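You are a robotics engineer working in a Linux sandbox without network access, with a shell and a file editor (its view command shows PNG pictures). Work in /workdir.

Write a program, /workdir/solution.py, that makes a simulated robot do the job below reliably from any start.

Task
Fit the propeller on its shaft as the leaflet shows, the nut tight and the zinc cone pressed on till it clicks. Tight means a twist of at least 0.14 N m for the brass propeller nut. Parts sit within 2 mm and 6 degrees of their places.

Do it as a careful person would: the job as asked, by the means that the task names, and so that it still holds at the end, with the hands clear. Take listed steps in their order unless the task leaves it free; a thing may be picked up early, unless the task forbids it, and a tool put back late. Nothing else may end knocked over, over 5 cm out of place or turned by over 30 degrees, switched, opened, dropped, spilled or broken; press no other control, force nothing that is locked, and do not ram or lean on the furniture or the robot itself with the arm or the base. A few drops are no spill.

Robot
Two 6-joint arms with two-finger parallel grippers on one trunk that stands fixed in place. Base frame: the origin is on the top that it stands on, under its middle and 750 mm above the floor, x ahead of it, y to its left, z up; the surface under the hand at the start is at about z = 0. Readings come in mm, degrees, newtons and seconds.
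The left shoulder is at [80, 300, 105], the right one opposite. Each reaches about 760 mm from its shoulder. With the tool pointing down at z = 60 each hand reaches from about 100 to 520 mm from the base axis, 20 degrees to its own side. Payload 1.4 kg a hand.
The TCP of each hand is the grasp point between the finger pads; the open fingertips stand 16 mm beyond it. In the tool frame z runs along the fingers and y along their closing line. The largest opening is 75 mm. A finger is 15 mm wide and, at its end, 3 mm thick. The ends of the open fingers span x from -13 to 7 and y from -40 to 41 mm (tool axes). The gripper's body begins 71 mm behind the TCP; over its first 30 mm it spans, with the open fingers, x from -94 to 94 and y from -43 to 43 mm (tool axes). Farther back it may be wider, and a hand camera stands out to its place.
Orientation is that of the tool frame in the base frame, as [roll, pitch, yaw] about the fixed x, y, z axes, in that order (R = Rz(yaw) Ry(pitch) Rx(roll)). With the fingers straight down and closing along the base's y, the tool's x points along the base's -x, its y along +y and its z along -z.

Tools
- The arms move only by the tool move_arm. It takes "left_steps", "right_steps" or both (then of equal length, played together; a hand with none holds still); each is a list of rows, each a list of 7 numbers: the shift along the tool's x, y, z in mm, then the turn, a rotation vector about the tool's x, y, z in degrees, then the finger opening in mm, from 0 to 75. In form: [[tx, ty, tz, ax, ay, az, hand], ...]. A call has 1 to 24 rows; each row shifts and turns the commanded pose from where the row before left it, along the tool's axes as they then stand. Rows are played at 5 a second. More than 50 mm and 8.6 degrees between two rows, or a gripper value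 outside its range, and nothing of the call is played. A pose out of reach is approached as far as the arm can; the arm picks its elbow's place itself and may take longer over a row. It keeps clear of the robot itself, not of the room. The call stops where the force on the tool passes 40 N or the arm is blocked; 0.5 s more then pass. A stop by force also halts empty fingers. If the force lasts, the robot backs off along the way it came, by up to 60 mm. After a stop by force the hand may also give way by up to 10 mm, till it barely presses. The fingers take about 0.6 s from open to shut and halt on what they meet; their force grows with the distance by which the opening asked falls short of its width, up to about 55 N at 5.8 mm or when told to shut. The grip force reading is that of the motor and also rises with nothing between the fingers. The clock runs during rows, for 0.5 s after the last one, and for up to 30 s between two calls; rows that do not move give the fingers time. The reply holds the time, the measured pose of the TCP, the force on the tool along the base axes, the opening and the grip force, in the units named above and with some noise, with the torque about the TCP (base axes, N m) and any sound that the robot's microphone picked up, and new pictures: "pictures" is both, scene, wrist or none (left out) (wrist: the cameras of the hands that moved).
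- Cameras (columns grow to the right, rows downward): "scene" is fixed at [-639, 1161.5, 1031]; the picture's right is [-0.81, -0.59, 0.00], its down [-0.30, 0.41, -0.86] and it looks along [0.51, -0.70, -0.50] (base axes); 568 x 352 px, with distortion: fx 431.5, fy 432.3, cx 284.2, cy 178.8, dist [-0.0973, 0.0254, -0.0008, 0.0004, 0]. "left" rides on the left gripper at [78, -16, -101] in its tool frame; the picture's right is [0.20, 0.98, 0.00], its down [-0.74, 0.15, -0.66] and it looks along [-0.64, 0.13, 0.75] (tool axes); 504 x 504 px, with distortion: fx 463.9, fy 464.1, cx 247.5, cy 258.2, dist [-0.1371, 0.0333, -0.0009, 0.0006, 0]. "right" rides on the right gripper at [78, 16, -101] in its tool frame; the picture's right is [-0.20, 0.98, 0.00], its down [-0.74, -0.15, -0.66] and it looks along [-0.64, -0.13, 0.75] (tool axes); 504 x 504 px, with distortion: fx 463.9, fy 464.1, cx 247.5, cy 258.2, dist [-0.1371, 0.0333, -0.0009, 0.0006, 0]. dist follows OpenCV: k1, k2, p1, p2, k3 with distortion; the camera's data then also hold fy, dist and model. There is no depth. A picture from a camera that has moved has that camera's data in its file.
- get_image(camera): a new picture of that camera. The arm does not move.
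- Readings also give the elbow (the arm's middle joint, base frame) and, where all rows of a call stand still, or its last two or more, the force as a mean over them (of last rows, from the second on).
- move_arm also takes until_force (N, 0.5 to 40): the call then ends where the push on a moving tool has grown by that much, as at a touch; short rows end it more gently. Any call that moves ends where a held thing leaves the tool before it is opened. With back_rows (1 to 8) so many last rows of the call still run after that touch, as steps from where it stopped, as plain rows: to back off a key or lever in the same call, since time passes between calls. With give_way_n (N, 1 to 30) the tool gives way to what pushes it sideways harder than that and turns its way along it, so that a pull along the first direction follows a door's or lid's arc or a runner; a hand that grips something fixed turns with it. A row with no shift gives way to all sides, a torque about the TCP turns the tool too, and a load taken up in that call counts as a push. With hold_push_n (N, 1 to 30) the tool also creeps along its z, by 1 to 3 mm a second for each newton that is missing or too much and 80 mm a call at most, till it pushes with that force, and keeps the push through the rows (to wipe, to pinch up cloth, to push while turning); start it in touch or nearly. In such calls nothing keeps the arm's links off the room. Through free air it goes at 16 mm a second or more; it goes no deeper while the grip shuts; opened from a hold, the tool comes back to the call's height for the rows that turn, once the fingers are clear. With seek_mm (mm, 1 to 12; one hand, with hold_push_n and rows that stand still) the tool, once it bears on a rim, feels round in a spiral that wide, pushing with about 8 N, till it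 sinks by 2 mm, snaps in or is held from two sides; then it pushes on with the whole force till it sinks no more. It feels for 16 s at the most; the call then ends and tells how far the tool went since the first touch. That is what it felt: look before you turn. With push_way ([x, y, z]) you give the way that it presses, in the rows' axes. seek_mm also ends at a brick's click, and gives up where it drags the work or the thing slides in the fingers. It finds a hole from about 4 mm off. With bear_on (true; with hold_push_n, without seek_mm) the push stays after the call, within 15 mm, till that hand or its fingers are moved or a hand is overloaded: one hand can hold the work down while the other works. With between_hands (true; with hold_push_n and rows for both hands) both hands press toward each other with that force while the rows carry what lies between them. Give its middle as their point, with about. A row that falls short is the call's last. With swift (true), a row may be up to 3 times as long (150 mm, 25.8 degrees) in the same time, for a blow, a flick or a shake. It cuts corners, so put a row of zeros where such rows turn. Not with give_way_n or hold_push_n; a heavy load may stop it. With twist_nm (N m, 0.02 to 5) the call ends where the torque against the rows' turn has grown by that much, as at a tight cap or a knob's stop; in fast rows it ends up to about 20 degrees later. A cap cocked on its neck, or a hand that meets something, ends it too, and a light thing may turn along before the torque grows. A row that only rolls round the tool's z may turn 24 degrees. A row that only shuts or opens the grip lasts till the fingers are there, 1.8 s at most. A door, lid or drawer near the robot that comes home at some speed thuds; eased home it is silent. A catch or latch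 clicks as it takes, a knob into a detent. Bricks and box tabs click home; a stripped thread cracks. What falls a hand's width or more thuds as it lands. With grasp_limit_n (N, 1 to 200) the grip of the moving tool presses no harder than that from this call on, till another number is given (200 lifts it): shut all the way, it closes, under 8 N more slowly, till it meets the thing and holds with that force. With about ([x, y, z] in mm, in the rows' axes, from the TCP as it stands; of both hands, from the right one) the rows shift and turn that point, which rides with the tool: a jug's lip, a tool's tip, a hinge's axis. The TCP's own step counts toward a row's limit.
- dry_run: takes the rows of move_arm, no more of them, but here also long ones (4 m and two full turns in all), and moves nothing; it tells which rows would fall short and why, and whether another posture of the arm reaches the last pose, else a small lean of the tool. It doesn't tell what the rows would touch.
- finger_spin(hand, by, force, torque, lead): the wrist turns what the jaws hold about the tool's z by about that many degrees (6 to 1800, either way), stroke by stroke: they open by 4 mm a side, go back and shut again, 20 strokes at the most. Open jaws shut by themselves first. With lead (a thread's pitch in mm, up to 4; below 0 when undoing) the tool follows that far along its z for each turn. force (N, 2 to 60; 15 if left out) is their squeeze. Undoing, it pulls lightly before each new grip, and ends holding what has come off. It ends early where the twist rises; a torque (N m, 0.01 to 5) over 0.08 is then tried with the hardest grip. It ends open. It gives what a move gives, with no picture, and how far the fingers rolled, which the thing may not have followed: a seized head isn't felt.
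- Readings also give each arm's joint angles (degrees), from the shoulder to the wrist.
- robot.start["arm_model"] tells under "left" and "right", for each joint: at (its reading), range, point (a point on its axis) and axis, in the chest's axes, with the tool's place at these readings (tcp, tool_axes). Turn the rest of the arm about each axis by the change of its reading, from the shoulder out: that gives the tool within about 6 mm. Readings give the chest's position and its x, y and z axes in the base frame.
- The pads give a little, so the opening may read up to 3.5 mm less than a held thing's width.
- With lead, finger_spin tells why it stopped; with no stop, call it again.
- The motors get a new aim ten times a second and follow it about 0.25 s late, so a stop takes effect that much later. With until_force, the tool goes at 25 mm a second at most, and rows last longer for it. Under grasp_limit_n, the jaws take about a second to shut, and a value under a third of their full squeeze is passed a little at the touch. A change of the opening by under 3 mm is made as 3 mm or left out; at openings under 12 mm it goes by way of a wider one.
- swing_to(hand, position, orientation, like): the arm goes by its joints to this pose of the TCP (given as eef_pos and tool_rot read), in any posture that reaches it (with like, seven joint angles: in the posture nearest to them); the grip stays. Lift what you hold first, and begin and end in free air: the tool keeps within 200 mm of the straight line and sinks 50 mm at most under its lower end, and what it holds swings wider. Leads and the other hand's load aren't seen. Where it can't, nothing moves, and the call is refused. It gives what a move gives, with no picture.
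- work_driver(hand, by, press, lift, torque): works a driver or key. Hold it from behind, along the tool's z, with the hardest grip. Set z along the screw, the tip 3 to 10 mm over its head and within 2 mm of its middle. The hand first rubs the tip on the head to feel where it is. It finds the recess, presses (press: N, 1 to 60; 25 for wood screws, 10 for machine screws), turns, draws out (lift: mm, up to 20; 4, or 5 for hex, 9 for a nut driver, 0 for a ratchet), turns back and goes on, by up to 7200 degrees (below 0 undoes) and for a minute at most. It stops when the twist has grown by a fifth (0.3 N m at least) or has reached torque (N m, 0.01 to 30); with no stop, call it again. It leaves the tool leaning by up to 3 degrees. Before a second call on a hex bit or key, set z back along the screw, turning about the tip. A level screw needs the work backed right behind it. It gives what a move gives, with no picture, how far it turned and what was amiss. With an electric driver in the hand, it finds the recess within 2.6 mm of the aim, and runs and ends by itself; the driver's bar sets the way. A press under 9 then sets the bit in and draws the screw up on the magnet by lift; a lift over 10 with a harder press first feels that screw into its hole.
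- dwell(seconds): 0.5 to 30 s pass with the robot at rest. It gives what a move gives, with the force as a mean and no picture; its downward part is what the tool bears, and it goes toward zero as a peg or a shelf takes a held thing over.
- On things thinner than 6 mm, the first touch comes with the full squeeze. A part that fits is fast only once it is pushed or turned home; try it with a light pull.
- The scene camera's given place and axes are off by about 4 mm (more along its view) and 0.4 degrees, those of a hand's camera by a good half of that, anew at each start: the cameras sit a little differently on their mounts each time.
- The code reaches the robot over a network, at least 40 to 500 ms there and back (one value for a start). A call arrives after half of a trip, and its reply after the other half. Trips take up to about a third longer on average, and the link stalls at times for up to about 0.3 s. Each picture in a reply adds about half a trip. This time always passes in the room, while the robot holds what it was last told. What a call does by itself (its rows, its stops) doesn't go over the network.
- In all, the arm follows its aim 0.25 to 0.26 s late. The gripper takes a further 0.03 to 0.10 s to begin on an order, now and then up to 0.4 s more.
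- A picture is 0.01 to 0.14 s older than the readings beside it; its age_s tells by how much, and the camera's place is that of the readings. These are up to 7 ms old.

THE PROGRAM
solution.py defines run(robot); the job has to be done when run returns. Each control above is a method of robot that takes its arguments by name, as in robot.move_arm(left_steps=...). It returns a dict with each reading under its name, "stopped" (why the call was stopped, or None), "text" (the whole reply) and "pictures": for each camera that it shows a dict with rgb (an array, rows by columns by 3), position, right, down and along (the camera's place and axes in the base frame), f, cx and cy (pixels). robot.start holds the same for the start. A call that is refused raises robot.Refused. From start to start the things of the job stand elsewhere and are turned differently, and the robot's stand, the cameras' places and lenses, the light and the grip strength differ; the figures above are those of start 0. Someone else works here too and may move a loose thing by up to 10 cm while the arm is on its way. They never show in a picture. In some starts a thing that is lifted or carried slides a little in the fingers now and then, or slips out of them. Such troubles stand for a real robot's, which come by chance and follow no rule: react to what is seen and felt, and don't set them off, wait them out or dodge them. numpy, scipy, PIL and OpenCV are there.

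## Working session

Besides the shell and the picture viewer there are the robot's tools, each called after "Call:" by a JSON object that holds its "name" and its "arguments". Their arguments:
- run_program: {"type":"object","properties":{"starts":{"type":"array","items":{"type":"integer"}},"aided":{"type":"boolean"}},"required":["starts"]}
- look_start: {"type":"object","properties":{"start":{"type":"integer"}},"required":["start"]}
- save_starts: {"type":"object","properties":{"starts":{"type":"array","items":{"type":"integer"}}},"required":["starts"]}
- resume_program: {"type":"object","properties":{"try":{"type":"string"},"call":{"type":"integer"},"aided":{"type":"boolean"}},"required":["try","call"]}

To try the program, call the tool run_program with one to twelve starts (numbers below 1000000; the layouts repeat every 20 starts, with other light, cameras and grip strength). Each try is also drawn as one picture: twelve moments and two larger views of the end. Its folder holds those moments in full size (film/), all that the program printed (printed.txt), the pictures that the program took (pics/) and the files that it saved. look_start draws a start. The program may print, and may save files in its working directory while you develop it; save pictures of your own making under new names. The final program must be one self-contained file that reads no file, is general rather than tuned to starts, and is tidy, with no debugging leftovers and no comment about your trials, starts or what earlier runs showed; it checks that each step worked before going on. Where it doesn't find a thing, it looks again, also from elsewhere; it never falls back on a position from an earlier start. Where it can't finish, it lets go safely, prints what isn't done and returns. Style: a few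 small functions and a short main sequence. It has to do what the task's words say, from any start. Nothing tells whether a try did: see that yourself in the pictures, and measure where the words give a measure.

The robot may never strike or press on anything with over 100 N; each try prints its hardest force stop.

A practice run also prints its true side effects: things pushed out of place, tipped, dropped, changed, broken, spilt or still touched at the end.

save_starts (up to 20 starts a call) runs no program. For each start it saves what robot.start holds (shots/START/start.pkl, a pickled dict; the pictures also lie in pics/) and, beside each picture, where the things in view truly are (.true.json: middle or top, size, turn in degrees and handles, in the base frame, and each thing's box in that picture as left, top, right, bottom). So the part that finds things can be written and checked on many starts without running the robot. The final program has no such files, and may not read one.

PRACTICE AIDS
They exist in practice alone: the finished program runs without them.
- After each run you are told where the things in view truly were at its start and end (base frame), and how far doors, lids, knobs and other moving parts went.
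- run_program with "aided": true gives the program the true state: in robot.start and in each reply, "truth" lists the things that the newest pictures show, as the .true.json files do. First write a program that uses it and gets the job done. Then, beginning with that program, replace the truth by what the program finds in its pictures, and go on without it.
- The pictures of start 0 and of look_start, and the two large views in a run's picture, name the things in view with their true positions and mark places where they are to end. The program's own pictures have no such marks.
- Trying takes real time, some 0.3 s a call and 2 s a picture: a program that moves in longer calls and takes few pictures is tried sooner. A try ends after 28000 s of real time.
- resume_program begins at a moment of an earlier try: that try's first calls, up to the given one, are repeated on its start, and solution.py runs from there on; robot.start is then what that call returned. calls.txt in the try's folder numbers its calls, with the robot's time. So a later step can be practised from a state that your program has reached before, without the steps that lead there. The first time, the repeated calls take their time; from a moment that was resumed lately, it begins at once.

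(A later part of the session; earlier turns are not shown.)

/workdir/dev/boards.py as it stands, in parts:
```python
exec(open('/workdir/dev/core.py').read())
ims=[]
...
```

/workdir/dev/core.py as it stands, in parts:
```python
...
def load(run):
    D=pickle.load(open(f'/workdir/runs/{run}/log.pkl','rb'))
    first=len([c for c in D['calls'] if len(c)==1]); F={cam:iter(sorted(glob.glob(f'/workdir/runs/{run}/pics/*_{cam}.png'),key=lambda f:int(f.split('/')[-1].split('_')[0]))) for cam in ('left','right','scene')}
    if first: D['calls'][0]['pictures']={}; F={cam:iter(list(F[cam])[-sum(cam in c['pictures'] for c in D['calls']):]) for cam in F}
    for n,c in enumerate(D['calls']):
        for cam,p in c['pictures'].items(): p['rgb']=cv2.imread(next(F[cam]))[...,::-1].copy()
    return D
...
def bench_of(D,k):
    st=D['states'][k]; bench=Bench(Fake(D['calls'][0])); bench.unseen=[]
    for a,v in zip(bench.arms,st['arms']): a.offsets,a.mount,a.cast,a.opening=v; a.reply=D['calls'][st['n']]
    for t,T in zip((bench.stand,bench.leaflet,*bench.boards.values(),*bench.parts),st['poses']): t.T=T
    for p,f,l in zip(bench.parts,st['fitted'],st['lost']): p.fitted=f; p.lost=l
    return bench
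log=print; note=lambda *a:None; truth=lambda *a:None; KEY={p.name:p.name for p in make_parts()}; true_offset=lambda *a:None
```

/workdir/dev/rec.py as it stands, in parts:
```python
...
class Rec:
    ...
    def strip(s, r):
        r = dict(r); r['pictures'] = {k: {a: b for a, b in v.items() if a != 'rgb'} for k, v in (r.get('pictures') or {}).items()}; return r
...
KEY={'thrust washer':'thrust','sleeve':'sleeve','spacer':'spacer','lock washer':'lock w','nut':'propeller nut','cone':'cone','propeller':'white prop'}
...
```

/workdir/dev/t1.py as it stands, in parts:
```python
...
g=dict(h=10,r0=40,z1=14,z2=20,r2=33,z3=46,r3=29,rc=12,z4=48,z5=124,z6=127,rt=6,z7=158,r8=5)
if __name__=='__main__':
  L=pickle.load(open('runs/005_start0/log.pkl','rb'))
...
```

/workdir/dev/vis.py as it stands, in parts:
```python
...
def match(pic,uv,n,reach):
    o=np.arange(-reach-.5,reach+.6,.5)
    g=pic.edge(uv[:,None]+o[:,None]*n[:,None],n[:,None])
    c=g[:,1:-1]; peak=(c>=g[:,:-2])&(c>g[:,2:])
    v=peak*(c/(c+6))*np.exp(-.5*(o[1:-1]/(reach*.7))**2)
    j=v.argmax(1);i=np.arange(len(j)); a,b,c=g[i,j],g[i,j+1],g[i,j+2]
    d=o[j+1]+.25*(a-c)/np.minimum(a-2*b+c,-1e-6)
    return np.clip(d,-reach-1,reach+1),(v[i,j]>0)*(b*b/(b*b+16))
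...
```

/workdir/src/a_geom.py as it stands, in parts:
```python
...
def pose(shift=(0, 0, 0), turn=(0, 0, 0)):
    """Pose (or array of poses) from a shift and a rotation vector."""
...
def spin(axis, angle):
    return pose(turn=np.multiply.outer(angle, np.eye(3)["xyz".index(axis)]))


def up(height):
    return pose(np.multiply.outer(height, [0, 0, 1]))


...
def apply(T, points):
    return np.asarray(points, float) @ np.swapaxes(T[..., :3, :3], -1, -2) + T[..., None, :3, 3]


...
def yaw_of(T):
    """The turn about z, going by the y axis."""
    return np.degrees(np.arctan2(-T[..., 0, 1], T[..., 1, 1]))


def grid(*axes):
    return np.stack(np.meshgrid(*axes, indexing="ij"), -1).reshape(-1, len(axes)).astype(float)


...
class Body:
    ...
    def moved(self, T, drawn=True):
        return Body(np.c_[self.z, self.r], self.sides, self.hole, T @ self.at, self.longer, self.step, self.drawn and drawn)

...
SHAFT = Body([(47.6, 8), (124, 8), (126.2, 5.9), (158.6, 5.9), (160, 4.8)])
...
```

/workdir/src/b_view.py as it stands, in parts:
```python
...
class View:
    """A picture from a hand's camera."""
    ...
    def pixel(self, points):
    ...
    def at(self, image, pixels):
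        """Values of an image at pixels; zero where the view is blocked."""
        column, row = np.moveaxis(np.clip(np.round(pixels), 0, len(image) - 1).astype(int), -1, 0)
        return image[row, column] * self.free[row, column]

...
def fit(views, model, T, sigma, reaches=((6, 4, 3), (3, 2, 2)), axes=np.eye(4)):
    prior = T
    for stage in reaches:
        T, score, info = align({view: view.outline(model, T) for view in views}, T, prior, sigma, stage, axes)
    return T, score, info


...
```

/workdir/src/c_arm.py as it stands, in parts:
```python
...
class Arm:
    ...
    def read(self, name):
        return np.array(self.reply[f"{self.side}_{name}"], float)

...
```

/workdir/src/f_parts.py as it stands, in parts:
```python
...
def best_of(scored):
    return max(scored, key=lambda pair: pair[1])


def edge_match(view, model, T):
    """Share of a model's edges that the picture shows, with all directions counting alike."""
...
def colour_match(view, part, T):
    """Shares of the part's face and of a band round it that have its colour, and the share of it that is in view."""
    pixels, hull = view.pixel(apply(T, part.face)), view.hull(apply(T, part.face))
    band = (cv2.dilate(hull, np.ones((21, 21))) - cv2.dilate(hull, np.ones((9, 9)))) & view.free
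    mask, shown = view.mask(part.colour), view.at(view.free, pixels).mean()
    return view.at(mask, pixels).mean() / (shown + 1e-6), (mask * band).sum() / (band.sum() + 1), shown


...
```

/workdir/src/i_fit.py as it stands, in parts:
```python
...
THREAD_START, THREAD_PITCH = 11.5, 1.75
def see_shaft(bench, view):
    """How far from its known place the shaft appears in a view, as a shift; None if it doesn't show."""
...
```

View /workdir/runs/027_start7/film.png

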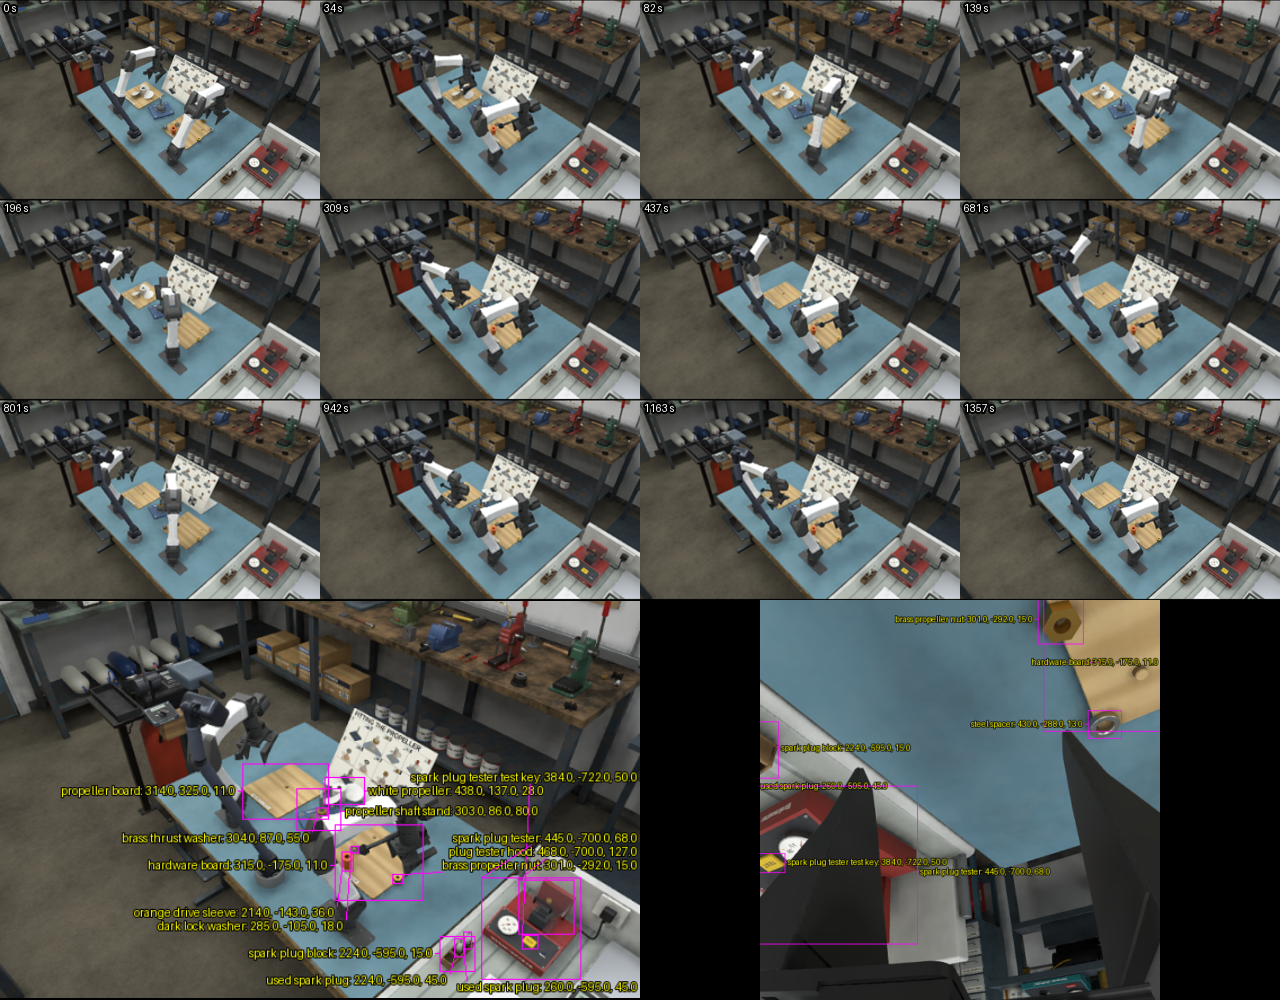

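```bash
cd /workdir && python3 dev/see.py 027_start7 120,122,125,128,131,135,137,140 380 && grep -l 'TROUBLE stopped' runs/*/log.txt; for f in $(grep -l 'TROUBLE stopped' runs/*/log.txt); do echo $f; grep -B6 -A1 'TROUBLE stopped' $f | sed 's/ F \[.*\] w / w /' | cut -c1-190; done
```

```text
runs/020_start14/log.txt
runs/021_start14/log.txt
runs/025_start16/log.txt
runs/026_start0/log.txt
runs/020_start14/log.txt
   at grasp, miss [-0.3  0.4 -0.2]
  #236 t449.3 r n1 d[0. 0. 0. 0. 0. 0.] w0 {} -> [279.8, -206.0, 30.7] w 30.7 g 49.6  
  #237 t450.8 r n4 d[-28.7   3.3 -49.5  -0.    0.    0. ] w0 {} -> [280.4, -206.3, 89.9] w 30.7 g 50.0  
  #238 t451.8 r n1 d[0. 0. 0. 0. 0. 0.] w0 {'pictures': 'wrist'} -> [280.5, -206.2, 90.0] w 30.7 g 49.7  
   in hand lock washer [-0.8 -0.8  0.6  1.1  0.4 -0.6] score 0.67
  #239 t453.7 r n11 d[-157.4  113.4  -49.2   -6.3   -0.1   -7.1] w0 {} -> [342.9, -223.3, 152.4] w 0.0 g 38.3 heard: thud|stopped in row 5 (right hand): the held thing left the tool; the com
!! TROUBLE stopped in row 5 (right hand): the held thing left the tool; the commanded pose is now the measured one
  #240 t455.0 r n1 d[0. 0. 0. 0. 0. 0.] w48 {} -> [343.1, -223.4, 152.5] w 47.7 g 0.2  
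runs/021_start14/log.txt
  #49 t108.6 r n1 d[0. 0. 0. 0. 0. 0.] w54 {'pictures': 'wrist'} -> [342.9, -187.1, 39.5] w 54.1 g 0.0  
   track thrust washer [ 348.1 -194.8   11.5] tilt 1 score 0.59
  #50 t110.4 r n4 d[ 9.  -1.3  9.9  1.2 -0.1  1.3] w54 {'until_force': 10} -> [346.6, -186.4, 26.2] w 54.1 g 0.0  
   at grasp, miss [-2.9 -1.  -0. ]
  #51 t112.1 r n1 d[0. 0. 0. 0. 0. 0.] w0 {} -> [347.7, -186.3, 26.2] w 35.8 g 50.0  
  #52 t113.9 r n5 d[-44.7   3.3 -44.3  -0.    0.    0. ] w0 {} -> [345.1, -186.1, 88.1] w 0.0 g 34.4 stopped in row 5 (right hand): the held thing left the tool; the commanded pose is now th
!! TROUBLE stopped in row 5 (right hand): the held thing left the tool; the commanded pose is now the measured one
  #53 t115.5 r n1 d[0. 0. 0. 0. 0. 0.] w54 {} -> [345.2, -185.7, 88.0] w 54.4 g 0.0  
runs/025_start16/log.txt
   at grasp, miss [0.5 0.9 0.4]
  #195 t329.1 r n1 d[0. 0. 0. 0. 0. 0.] w0 {} -> [438.5, -285.7, 23.8] w 27.9 g 52.4  
  #196 t330.7 r n5 d[-31.8   3.6 -57.6  -0.   -0.   -0. ] w0 {} -> [438.1, -285.4, 87.7] w 27.9 g 52.2  
  #197 t331.4 r n1 d[0. 0. 0. 0. 0. 0.] w0 {'pictures': 'wrist'} -> [438.1, -285.4, 87.7] w 27.9 g 52.4  
   in hand spacer [ 2.1 -1.2 -4.5  0.2  1.2 -0.7] score 0.56
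  #198 t333.3 r n17 d[ 83.8 420.6 -81.2 -57.1  19.6 -71. ] w0 {} -> [448.1, -142.2, 184.8] w 0.0 g 39.9 heard: thud|stopped in row 6 (right hand): the held thing left the tool; the commanded
!! TROUBLE stopped in row 6 (right hand): the held thing left the tool; the commanded pose is now the measured one
  #199 t334.3 r n1 d[0. 0. 0. 0. 0. 0.] w46 {} -> [447.9, -141.9, 184.9] w 45.6 g 0.1  
--
   at grasp, miss [-0.2  0.4 -0.6]
  #344 t542.5 r n1 d[0. 0. 0. 0. 0. 0.] w0 {} -> [335.2, -161.8, 29.9] w 24.1 g 51.7  
  #345 t544.0 r n5 d[-31.9   3.3 -54.5  -0.   -0.    0. ] w0 {} -> [334.6, -161.6, 91.7] w 24.1 g 52.4  
  #346 t544.8 r n1 d[0. 0. 0. 0. 0. 0.] w0 {'pictures': 'wrist'} -> [334.6, -161.5, 91.8] w 24.1 g 51.9  
   in hand nut [-0.2 -0.6 -1.  -0.2  0.6 -0.4] score 0.78
  #347 t546.9 r n12 d[-133.   180.2   16.   -19.2    7.7  -28. ] w0 {} -> [238.1, -20.2, 245.4] w 0.0 g 30.1 heard: thud|stopped in row 7 (right hand): the held thing left the tool; the comm
!! TROUBLE stopped in row 7 (right hand): the held thing left the tool; the commanded pose is now the measured one
  #348 t547.9 r n1 d[0. 0. 0. 0. 0. 0.] w41 {} -> [237.8, -19.9, 245.8] w 41.4 g 0.0  
runs/026_start0/log.txt
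   at grasp, miss [-0.4  0.9 -1.3]
  #51 t99.9 r n1 d[0. 0. 0. 0. 0. 0.] w0 {} -> [285.4, -122.9, 24.4] w 35.8 g 54.7  
  #52 t101.5 r n5 d[-34.7   3.3 -52.8  -0.    0.    0. ] w0 {} -> [284.7, -123.7, 85.5] w 35.8 g 54.2  
  #53 t102.4 r n1 d[0. 0. 0. 0. 0. 0.] w0 {'pictures': 'wrist'} -> [284.7, -123.7, 85.6] w 35.8 g 55.0  
   in hand thrust washer [ 2.1 -1.4 -2.7  0.2  0.9 -0.3] score 0.68
  #54 t104.0 r n12 d[-173.3  124.4  -16.5  -14.    -0.7  -19.4] w0 {} -> [277.7, -106.3, 228.5] w 0.0 g 38.5 heard: thud|stopped in row 5 (right hand): the held thing left the tool; the comm
!! TROUBLE stopped in row 5 (right hand): the held thing left the tool; the commanded pose is now the measured one
  #55 t105.2 r n1 d[0. 0. 0. 0. 0. 0.] w54 {} -> [277.9, -106.4, 228.5] w 53.8 g 0.0  
--
  #64 t119.4 r n1 d[0. 0. 0. 0. 0. 0.] w54 {'pictures': 'wrist'} -> [290.3, -111.3, 34.8] w 53.8 g 0.1  
   track thrust washer [ 293.6 -104.7   10.8] tilt 1 score 0.65
  #65 t120.7 r n3 d[5.5 0.7 8.2 1.3 0.1 1.8] w54 {'until_force': 10} -> [290.1, -109.3, 25.5] w 53.8 g 0.0  
   at grasp, miss [-0.6 -1.  -0.5]
  #66 t122.2 r n1 d[0. 0. 0. 0. 0. 0.] w0 {} -> [290.1, -109.1, 25.3] w 36.2 g 54.9  
  #67 t123.6 r n5 d[-35.    3.6 -53.2  -0.   -0.   -0. ] w0 {} -> [290.1, -108.9, 76.0] w 0.0 g 40.0 stopped in row 5 (right hand): the held thing left the tool; the commanded pose is now th
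!! TROUBLE stopped in row 5 (right hand): the held thing left the tool; the commanded pose is now the measured one
  #68 t124.8 r n1 d[0. 0. 0. 0. 0. 0.] w54 {} -> [290.3, -109.1, 75.8] w 54.0 g 0.1  
```

View /workdir/pics/m.png

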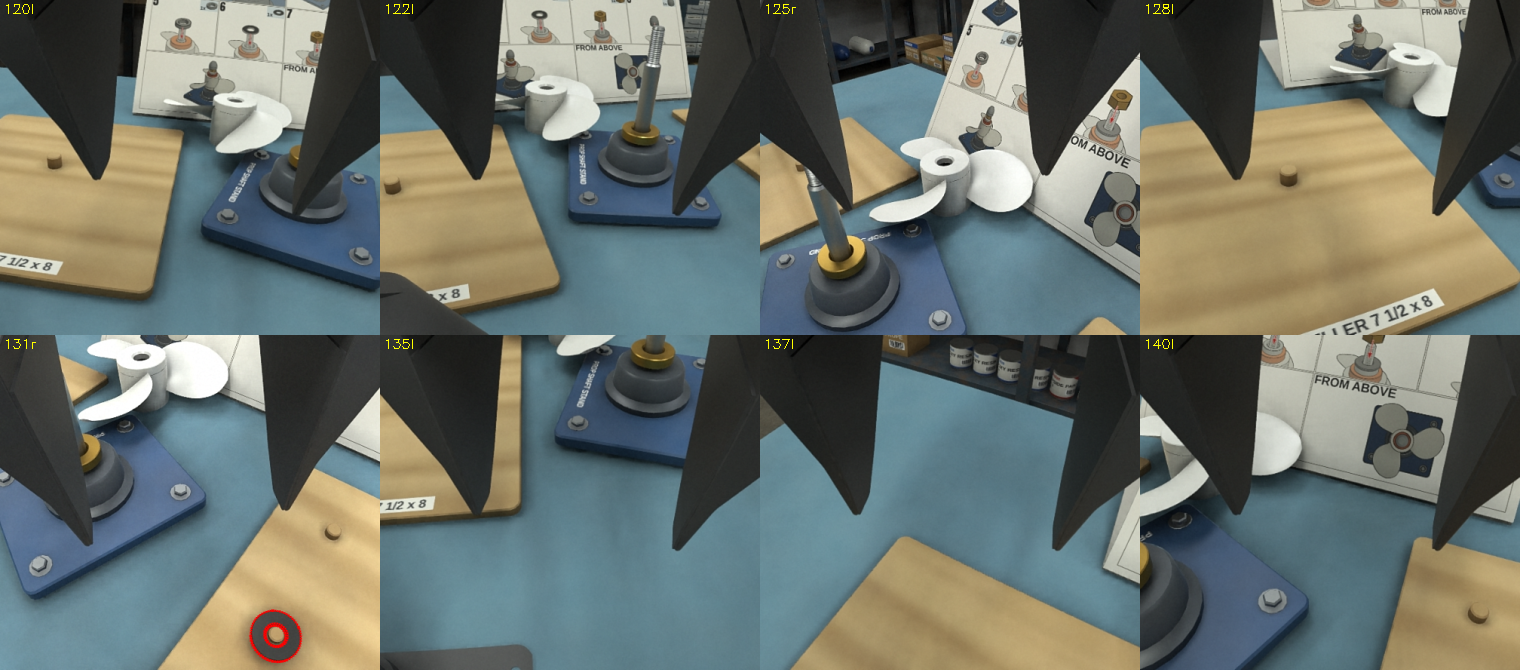

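```bash
cd /workdir && for r in 2 15 4; do echo == $r; grep -n 'DROP\|TROUBLE\|found\|plan\|examine' runs/027_start$r/log.txt | cut -c1-150 | uniq | awk '{k=$0; sub(/^[0-9]*:/,"",k); if(!(k in s)){s[k]=1; print}}' | tail -22; done; python3 - <<'E'
import cv2,glob,numpy as np
ims=[]
for r in (2,15,4):
    f=sorted(glob.glob(f'/workdir/runs/027_start{r}/film/*'))
    print(f[-4:])
E
```

```text
== 2
49:   plan thrust washer seat_for 271 cost 2.3 ('pitch 40', array([0., 0., 0.]), array([ 27.5, -26.2, 154.7,  10.9,  -5. ,  -5.6]))
65:   DROP thrust washer 0 [ 235.3 -113.2  135.1]
66:!! TROUBLE test drop
74:   found thrust washer [ 282.2 -183.1    6. ] tilt 2 score 0.75
80:   plan thrust washer seat_for 263 cost 2.3 ('pitch 40', array([0., 0., 0.]), array([ 29.1, -27.8, 155.5,  11.6,  -1.2,  -1.1]))
127:   plan propeller seat_for 284 cost 1.4 ('pitch 30', array([0., 0., 0.]), array([-16.4, -25.4, 140.2,  37.6,   2. ,   3. ]))
143:   DROP propeller 5 [221.   36.8 285.9]
161:   found propeller [228.  104.3  51.2] tilt 14 score 0.35
171:   found lock washer [ 233.7 -210.    20.1] tilt 1 score 0.66
176:   found cone [ 248.8 -278.    16.1] tilt 28 score 0.37
177:   found cone [ 288.2 -223.1   21.7] tilt 1 score 0.69
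193:   found spacer [ 251.2 -279.9    8. ] tilt 3 score 0.68
222:!! TROUBLE the propeller was not found
455:   found lock washer [ 231.7 -209.    20.3] tilt 5 score 0.71
473:   found spacer [ 253.1 -279.4    8.5] tilt 2 score 0.65
== 15
260:   examine sleeve [ 174.5 -183.8   26.9] tilt 79 score 0.68 [(0.66, 79)] true [([181.0, -180.0, 25.0], 79)]
261:   plan sleeve seat_for 38 cost 4.6 ('pitch 45', array([0., 0., 0.]), array([-12.7, -10.8, 147.7,  57.2, -27.9,  57.4]))
315:   plan spacer seat_for 209 cost 3.0 ('pitch 30', array([0., 0., 4.]), array([ 11.5,  -4.8, 134.5,  16.9,   0.7,  -1. ]))
331:   DROP spacer 8 [202.2   5.5 205.7]
340:   found spacer [ 216.9 -169.     9.5] tilt 10 score 0.33
346:   found spacer [281.2 -23.2   7.3] tilt 4 score 0.56
347:   found lock washer [ 232.6 -156.5   10.6] tilt 2 score 0.70
350:   examine spacer [288.6 -13.2  -2.2] tilt 2 score 0.65 [(0.63, 1), (0.44, 12), (0.43, 12)] true [([293.0, -11.0, 4.0], 0)]
351:   plan spacer seat_for 0 cost inf 
353:   plan spacer rest_for 33 cost 4.6 ('pitch 15', array([ 0.,  0., -0.]), array([ 41.3,  37.7,  83.5,  64.2, -10.8,  54.9]))
397:   plan lock washer seat_for 177 cost 3.2 ('pitch 25', array([0., 0., 2.]), array([ 41.6, -21.1, 145. ,  27.8,   2.3,   2.1]))
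413:   DROP lock washer 0 [ 286.6 -161.1  162.9]
419:   found lock washer [ 229.9 -155.2    6.4] tilt 4 score 0.68
423:   plan lock washer seat_for 160 cost 3.7 ('pitch 25', array([0., 0., 2.]), array([ 41.6, -21.2, 145.1,  27.7,   1.6,   0.6]))
469:   plan nut seat_for 60 cost 2.1 ('pitch 30', array([0., 0., 0.]), array([-12.2, -24.6, 147.8,  26.1, -11.3, -22.9]))
484:   DROP nut 10 [191.    9.1 235.2]
555:!! TROUBLE the nut was not found
575:!! TROUBLE the nut is not seen on the shaft
617:   found nut [226.5 -81.   13.1] tilt 27 score 0.33
737:   found nut [224.9 -83.8  16.1] tilt 11 score 0.36
802:   found nut [224.6 -87.4  12.6] tilt 42 score 0.34
867:   found nut [223.4 -82.9  16.5] tilt 11 score 0.33
== 4
74:   found thrust washer [ 399.3 -113.4    9.9] tilt 22 score 0.57
81:   examine thrust washer [ 399.6 -113.1    6.5] tilt 24 score 0.65 [(0.65, 24), (0.64, 24), (0.64, 24)] true [([402.0, -99.0, 11.0], 157)]
82:   plan thrust washer seat_for 174 cost 2.6 ('pitch 40', array([0., 0., 0.]), array([ 37.1,  17.1, 110.5,  25.1,   6.8, -19.6]))
129:   plan propeller seat_for 303 cost 1.2 ('pitch 30', array([0., 0., 0.]), array([ -5.8, -16.3, 134.4,  33.3,   0.2,   8.1]))
144:   DROP propeller 0 [315.7 252.3 212.5]
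149:   found propeller [337.4 264.5  34.9] tilt 1 score 0.64
153:   plan propeller seat_for 303 cost 1.2 ('pitch 30', array([0., 0., 0.]), array([ -5.7, -15.9, 134.1,  33.2,   0.6,   8.8]))
198:   plan sleeve seat_for 350 cost 2.0 ('pitch 35', array([0., 0., 0.]), array([ 61.6, -34. , 143.7,  34.2,  12.1,  19.6]))
213:   DROP sleeve 3 [253.8 -67.7 289.5]
219:   found sleeve [280.2 -78.4  16.9] tilt 79 score 0.54
226:   examine sleeve [283.  -80.4  18.5] tilt 79 score 0.63 [(0.63, 79), (0.63, 79), (0.63, 79)] true [([283.0, -66.0, 16.0], 79)]
227:   plan sleeve seat_for 0 cost inf 
229:   plan sleeve rest_for 0 cost inf 
231:!! TROUBLE the sleeve can't be reached
239:   examine sleeve [282.8 -80.6  18.4] tilt 79 score 0.63 [(0.63, 79), (0.63, 79), (0.63, 79)] true [([283.0, -66.0, 16.0], 79)]
252:   examine sleeve [282.6 -79.9  18.3] tilt 79 score 0.64 [(0.64, 79), (0.63, 79), (0.63, 79)] true [([283.0, -66.0, 16.0], 79)]
265:   examine sleeve [282.9 -80.3  18.5] tilt 79 score 0.63 [(0.63, 79), (0.63, 79), (0.63, 79)] true [([283.0, -66.0, 16.0], 79)]
278:   examine sleeve [282.8 -80.5  18.5] tilt 79 score 0.63 [(0.63, 79), (0.63, 79), (0.63, 79)] true [([283.0, -66.0, 16.0], 79)]
291:   examine sleeve [282.7 -80.6  18.3] tilt 79 score 0.63 [(0.63, 79), (0.63, 79), (0.63, 79)] true [([283.0, -66.0, 16.0], 79)]
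304:   examine sleeve [282.7 -80.3  18.5] tilt 79 score 0.63 [(0.63, 79), (0.63, 79), (0.63, 79)] true [([283.0, -66.0, 16.0], 79)]
317:   examine sleeve [283.1 -80.5  18.6] tilt 79 score 0.62 [(0.62, 79), (0.62, 79), (0.62, 79)] true [([283.0, -66.0, 16.0], 79)]
330:   examine sleeve [283.  -80.4  18.3] tilt 79 score 0.62 [(0.62, 79), (0.62, 79), (0.62, 79)] true [([283.0, -66.0, 16.0], 79)]
['/workdir/runs/027_start2/film/08_733s.png', '/workdir/runs/027_start2/film/09_859s.png', '/workdir/runs/027_start2/film/10_1065s.png', '/workdir/runs/027_start2/film/11_1185s.png']
['/workdir/runs/027_start15/film/08_775s.png', '/workdir/runs/027_start15/film/09_906s.png', '/workdir/runs/027_start15/film/10_1116s.png', '/workdir/runs/027_start15/film/11_1280s.png']
['/workdir/runs/027_start4/film/08_220s.png', '/workdir/runs/027_start4/film/09_258s.png', '/workdir/runs/027_start4/film/10_321s.png', '/workdir/runs/027_start4/film/11_373s.png']
```

```bash
cd /workdir && python3 - <<'E'
import re
for r,pat in ((4,'DROP sleeve'),(2,'DROP propeller'),(15,'DROP nut')):
    L=open(f'/workdir/runs/027_start{r}/log.txt').read(); L=L[L.index(pat):]
    print(r,[int(m) for m in re.findall(r'#(\d+) t\S+ . n1 .*pictures',L)][:14])
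print([l[:60] for l in open('/workdir/runs/027_start15/log.txt').read().split('\n')[612:622]])
E
python3 dev/see.py 027_start4 165,167,169 380; cp pics/m.png pics/m1.png
```

```text
4 [149, 151, 153, 156, 158, 161, 163, 166, 168, 171, 173, 176, 178, 181]
2 [105, 108, 110, 113, 115, 117, 120, 122, 124, 127, 129, 131, 134, 136]
15 [315, 318, 320, 323, 326, 329, 332, 335, 337, 340, 342, 344, 347, 349]
["  #407 t704.2 l n1 d[0. 0. 0. 0. 0. 0.] w75 {'pictures': 'wr", '  #408 t707.5 l n13 d[-14.  174.2 -79.2  -8.3 -22.6 -81.8] w', '  #409 t710.5 r n12 d[ 52.8 223.5  67.7 -11.3  18.4 -73.6] w', "  #410 t711.3 r n1 d[0. 0. 0. 0. 0. 0.] w75 {'pictures': 'wr", '   found nut [226.5 -81.   13.1] tilt 27 score 0.33', '  #411 t712.8 r n3 d[-62.6  -3.2 -36.   -0.1  -4.8   2.1] w7', "  #412 t713.6 r n1 d[0. 0. 0. 0. 0. 0.] w75 {'pictures': 'wr", '   track nut [228.7 -78.9   6.9] tilt 28 score 0.16', '  #413 t716.6 r n11 d[  41.  -256.6  -45.1   14.   -13.2   7', '  #414 t719.5 l n11 d[ -42.6 -163.5   52.7   10.3   17.    6']
```

```bash
cd /workdir && python3 dev/see.py 027_start4 149,151,153,156 380; cp pics/m.png pics/m1.png; python3 dev/see.py 027_start2 105,108,110,113 380; cp pics/m.png pics/m2.png; python3 dev/see.py 027_start15 315,318,410,412 380; python3 -c "
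import cv2,numpy as np
cv2.imwrite('pics/m.png',np.vstack([cv2.imread('pics/'+f) for f in ('m1.png','m2.png','m.png')]))"
```

```text
(no output)
```

View /workdir/pics/m.png

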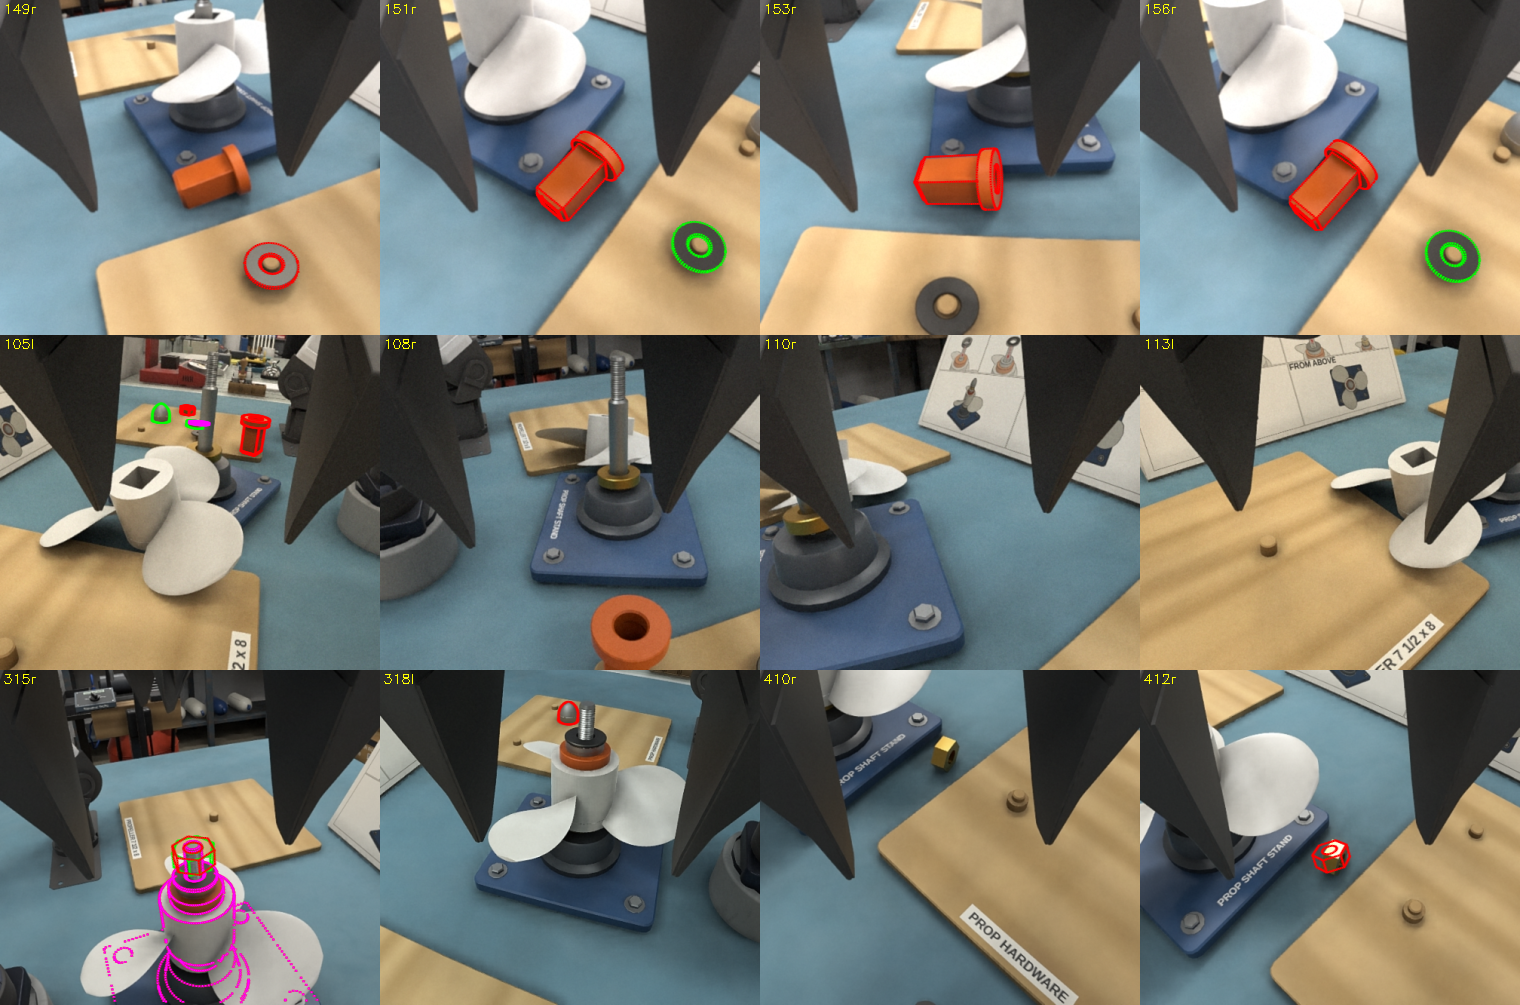

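```bash
cd /workdir && nproc && cat > dev/absent.py <<'E'
# scores of the on-shaft check where the part is there / not there
exec(open('/workdir/dev/core.py').read())
log=lambda *a:None
import multiprocessing as mp
def one(run):
    D=load(run); out=[]
    if len(D.get('states',[]))<7: return out
    for k in range(1,7):
        b=bench_of(D,k); n=D['states'][k]['n']
        while not D['calls'][n]['pictures']: n-=1
        for there,part in ((1,b.parts[k-1]),(0,b.parts[k])):
            if part.name in('propeller',) or (k==6 and there): continue
            c=D['calls'][n]; cam=list(c['pictures'])[0]; arm=b.left if cam=='left' else b.right; arm.reply=c
            if k==6: continue
            v=View(c['pictures'][cam],arm); part.fitted=False
            if not there: part.T=b.parts[1].T
            shift=see_shaft(b,v)
            seat = pose(b.stand.T[:3, 3] + (0 if shift is None else shift)) @ up(part.seat) @ spin("z", yaw_of(part.T))
            rest=THREAD_START*(part.name=='nut'); fits=[]
            for height,turn in ([(rest,0)] if there else product(np.arange(0,rest+4,3.),(0,30))):
                model = part.model + [SHAFT.moved(up(-part.seat - height), drawn=False)] * (part.name != "cone")
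                T = fit([v], model, seat @ up(height) @ spin("z", turn), (1, 1, 4, 2, 2, 10))[0]
                fits.append((T, edge_match(v, model, T) * (norm((T - seat)[:2, 3]) < 4)))
            T,s=best_of(fits); part.fitted=bool(there)
            top=apply(T,grid([1],[0],[0])*0+np.c_[(r:=(part.width/2-4.5))*np.cos(a:=np.arange(24)*np.pi/12),r*np.sin(a),0*a+part.height])
            px=v.pixel(top); g=v.at(v.rgb[...,1],px)
            out.append((part.name,there,round(s,2),round(colour_match(v,part,T)[0],2),round((T-seat)[2,3],1),int(np.median(g)),int(np.percentile(g,75)),run,n))
    return out
if __name__=='__main__':
    runs=[r.split('/')[-1] for a in sys.argv[1:] for r in sorted(glob.glob(f'/workdir/runs/{a}*'))]
    R=sum(mp.Pool(4).map(one,runs),[])
    for name in KEY:
        for there in (1,0):
            r=[x for x in R if x[:2]==(name,there)]
            if r: print(name,there,*['\n     '+' '.join(str(v) for v in sorted(x[i] for x in r)) for i in ((2,3,4,5) if name=='lock washer' else (2,3))])
E
OMP_NUM_THREADS=1 python3 dev/absent.py 023 025 026
```

```text
2
thrust washer 1 
     0.63 0.64 0.67 0.7 0.71 0.71 0.72 0.73 0.74 0.74 0.74 0.75 0.75 0.75 
     0.38 0.4 0.52 0.53 0.53 0.56 0.58 0.58 0.59 0.61 0.62 0.62 0.64 0.66
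sleeve 1 
     0.56 0.6 0.6 0.6 0.6 0.6 0.6 0.62 0.63 0.63 0.63 0.63 0.64 0.65 
     0.43 0.46 0.49 0.5 0.5 0.5 0.5 0.5 0.5 0.5 0.51 0.51 0.52 0.54
sleeve 0 
     0.16 0.17 0.17 0.17 0.18 0.18 0.18 0.18 0.18 0.18 0.19 0.2 0.21 0.22 
     0.0 0.0 0.0 0.0 0.0 0.0 0.0 0.0 0.0 0.0 0.0 0.0 0.0 0.0
spacer 1 
     0.48 0.52 0.53 0.54 0.56 0.57 0.59 0.6 0.61 0.62 0.62 0.63 0.63 0.66 
     0.6 0.63 0.64 0.65 0.65 0.67 0.67 0.68 0.68 0.68 0.68 0.69 0.69 0.69
spacer 0 
     0.12 0.15 0.15 0.16 0.17 0.18 0.18 0.18 0.19 0.19 0.2 0.2 0.21 0.21 
     0.15 0.15 0.15 0.15 0.16 0.18 0.19 0.19 0.19 0.19 0.19 0.2 0.22 0.33
lock washer 1 
     0.63 0.64 0.66 0.66 0.66 0.67 0.67 0.68 0.68 0.68 0.69 0.69 0.69 0.72 
     0.84 0.84 0.85 0.89 0.9 0.9 0.92 0.92 0.94 0.94 0.94 0.94 0.95 0.98 
     -0.1 0.1 0.1 0.3 0.4 0.7 0.7 0.7 0.8 0.8 1.1 1.2 1.3 1.4 
     71 77 77 78 80 83 83 85 85 89 95 96 101 103
lock washer 0 
     0.29 0.3 0.32 0.34 0.34 0.34 0.35 0.36 0.38 0.38 0.38 0.38 0.39 0.39 
     0.68 0.74 0.76 0.76 0.77 0.77 0.81 0.82 0.82 0.85 0.89 0.89 0.94 0.98 
     -2.2 -2.0 -1.7 -1.7 -1.7 -1.5 -1.3 -1.2 -0.8 -0.6 -0.4 -0.3 -0.2 1.1 
     140 148 157 160 162 169 171 171 172 179 195 201 219 247
nut 0 
     0.22 0.22 0.22 0.22 0.24 0.24 0.24 0.25 0.25 0.26 0.3 0.31 0.32 0.32 
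     0.0 0.0 0.0 0.0 0.0 0.0 0.0 0.0 0.0 0.0 0.0 0.0 0.0 0.0
```

```bash
cd /workdir && cat runs/02[3-7]*/log.txt | grep '   on shaft' | sed 's/   on shaft \(.*\) \[.*\] score \([0-9.]*\) true.*/\1 \2/; s/ \[.*score//' | python3 -c "
import sys,collections,re
d=collections.defaultdict(list)
for l in sys.stdin:
    m=re.match(r'(.*) (\S+)$',l.strip()); d[m[1]].append(float(m[2]))
for k,v in d.items(): print(k,len(v),sorted(v)[:14],'median',sorted(v)[len(v)//2])
"; python3 dev/stat.py 023 025 026 | tail -16
```

```text
thrust washer 19 [0.63, 0.64, 0.66, 0.67, 0.7, 0.71, 0.72, 0.72, 0.73, 0.73, 0.73, 0.73, 0.74, 0.74] median 0.73
propeller 17 [0.59, 0.61, 0.63, 0.65, 0.66, 0.66, 0.67, 0.67, 0.69, 0.69, 0.7, 0.7, 0.7, 0.71] median 0.69
sleeve 15 [0.57, 0.59, 0.6, 0.6, 0.6, 0.6, 0.6, 0.62, 0.62, 0.63, 0.63, 0.64, 0.65, 0.65] median 0.62
spacer 15 [0.47, 0.53, 0.53, 0.53, 0.56, 0.58, 0.59, 0.6, 0.61, 0.61, 0.62, 0.63, 0.63, 0.66] median 0.6
lock washer 15 [0.63, 0.64, 0.64, 0.66, 0.66, 0.68, 0.68, 0.68, 0.68, 0.69, 0.69, 0.69, 0.7, 0.7] median 0.68
nut 162 [0.18, 0.23, 0.24, 0.26, 0.26, 0.27, 0.27, 0.28, 0.3, 0.3, 0.34, 0.37, 0.5, 0.51] median 0.67
cone 13 [0.62, 0.64, 0.68, 0.68, 0.71, 0.72, 0.72, 0.73, 0.73, 0.75, 0.77, 0.77, 0.79] median 0.72
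026_start18 DONE picks 1111111 overs 1111111 lowers 3221110 strokes 22 ['57', '6'] notflats 0 trouble 0 slips 0 thud 0
026_start4 DONE picks 1111111 overs 2112111 lowers 3121110 strokes 22 ['30', '8'] notflats 0 trouble 0 slips 0 thud 0
026_start7 FAILED picks 0000000 overs 0000000 lowers 0000000 strokes 0 [] notflats 0 trouble 0 slips 0 thud 0
thrust washer 32 true-est fwd/side/z [ 1.3  0.  -0.7] sd [1.4 0.5 0.4]
sleeve 38 true-est fwd/side/z [ 2.8  0.6 -1. ] sd [2.2 0.7 0.5]
spacer 30 true-est fwd/side/z [ 0.7 -0.  -0.7] sd [1.8 0.8 1.5]
lock washer 30 true-est fwd/side/z [-0.2  0.3 -0.3] sd [0.8 0.4 0.6]
nut 28 true-est fwd/side/z [ 0.6  0.2 -0.8] sd [0.8 0.5 0.6]
cone 28 true-est fwd/side/z [ 0.7  0.2 -1.6] sd [0.7 0.5 0.7]
thrust washer 15 on-shaft height error, score [-3.   0.7] min [-3.6  0.6] max [-2.3  0.8]
propeller 15 on-shaft height error, score [-1.2  0.7] min [-2.1  0.6] max [-0.7  0.7]
sleeve 14 on-shaft height error, score [-0.1  0.6] min [-0.6  0.6] max [0.9 0.7]
spacer 14 on-shaft height error, score [0.4 0.6] min [-0.3  0.5] max [1.  0.7]
lock washer 14 on-shaft height error, score [0.9 0.7] min [0.1 0.6] max [1.5 0.7]
nut 148 on-shaft height error, score [0.7 0.7] min [-0.6  0.5] max [1.7 0.8]
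cone 13 on-shaft height error, score [1.4 0.7] min [0.7 0.6] max [1.6 0.8]
```

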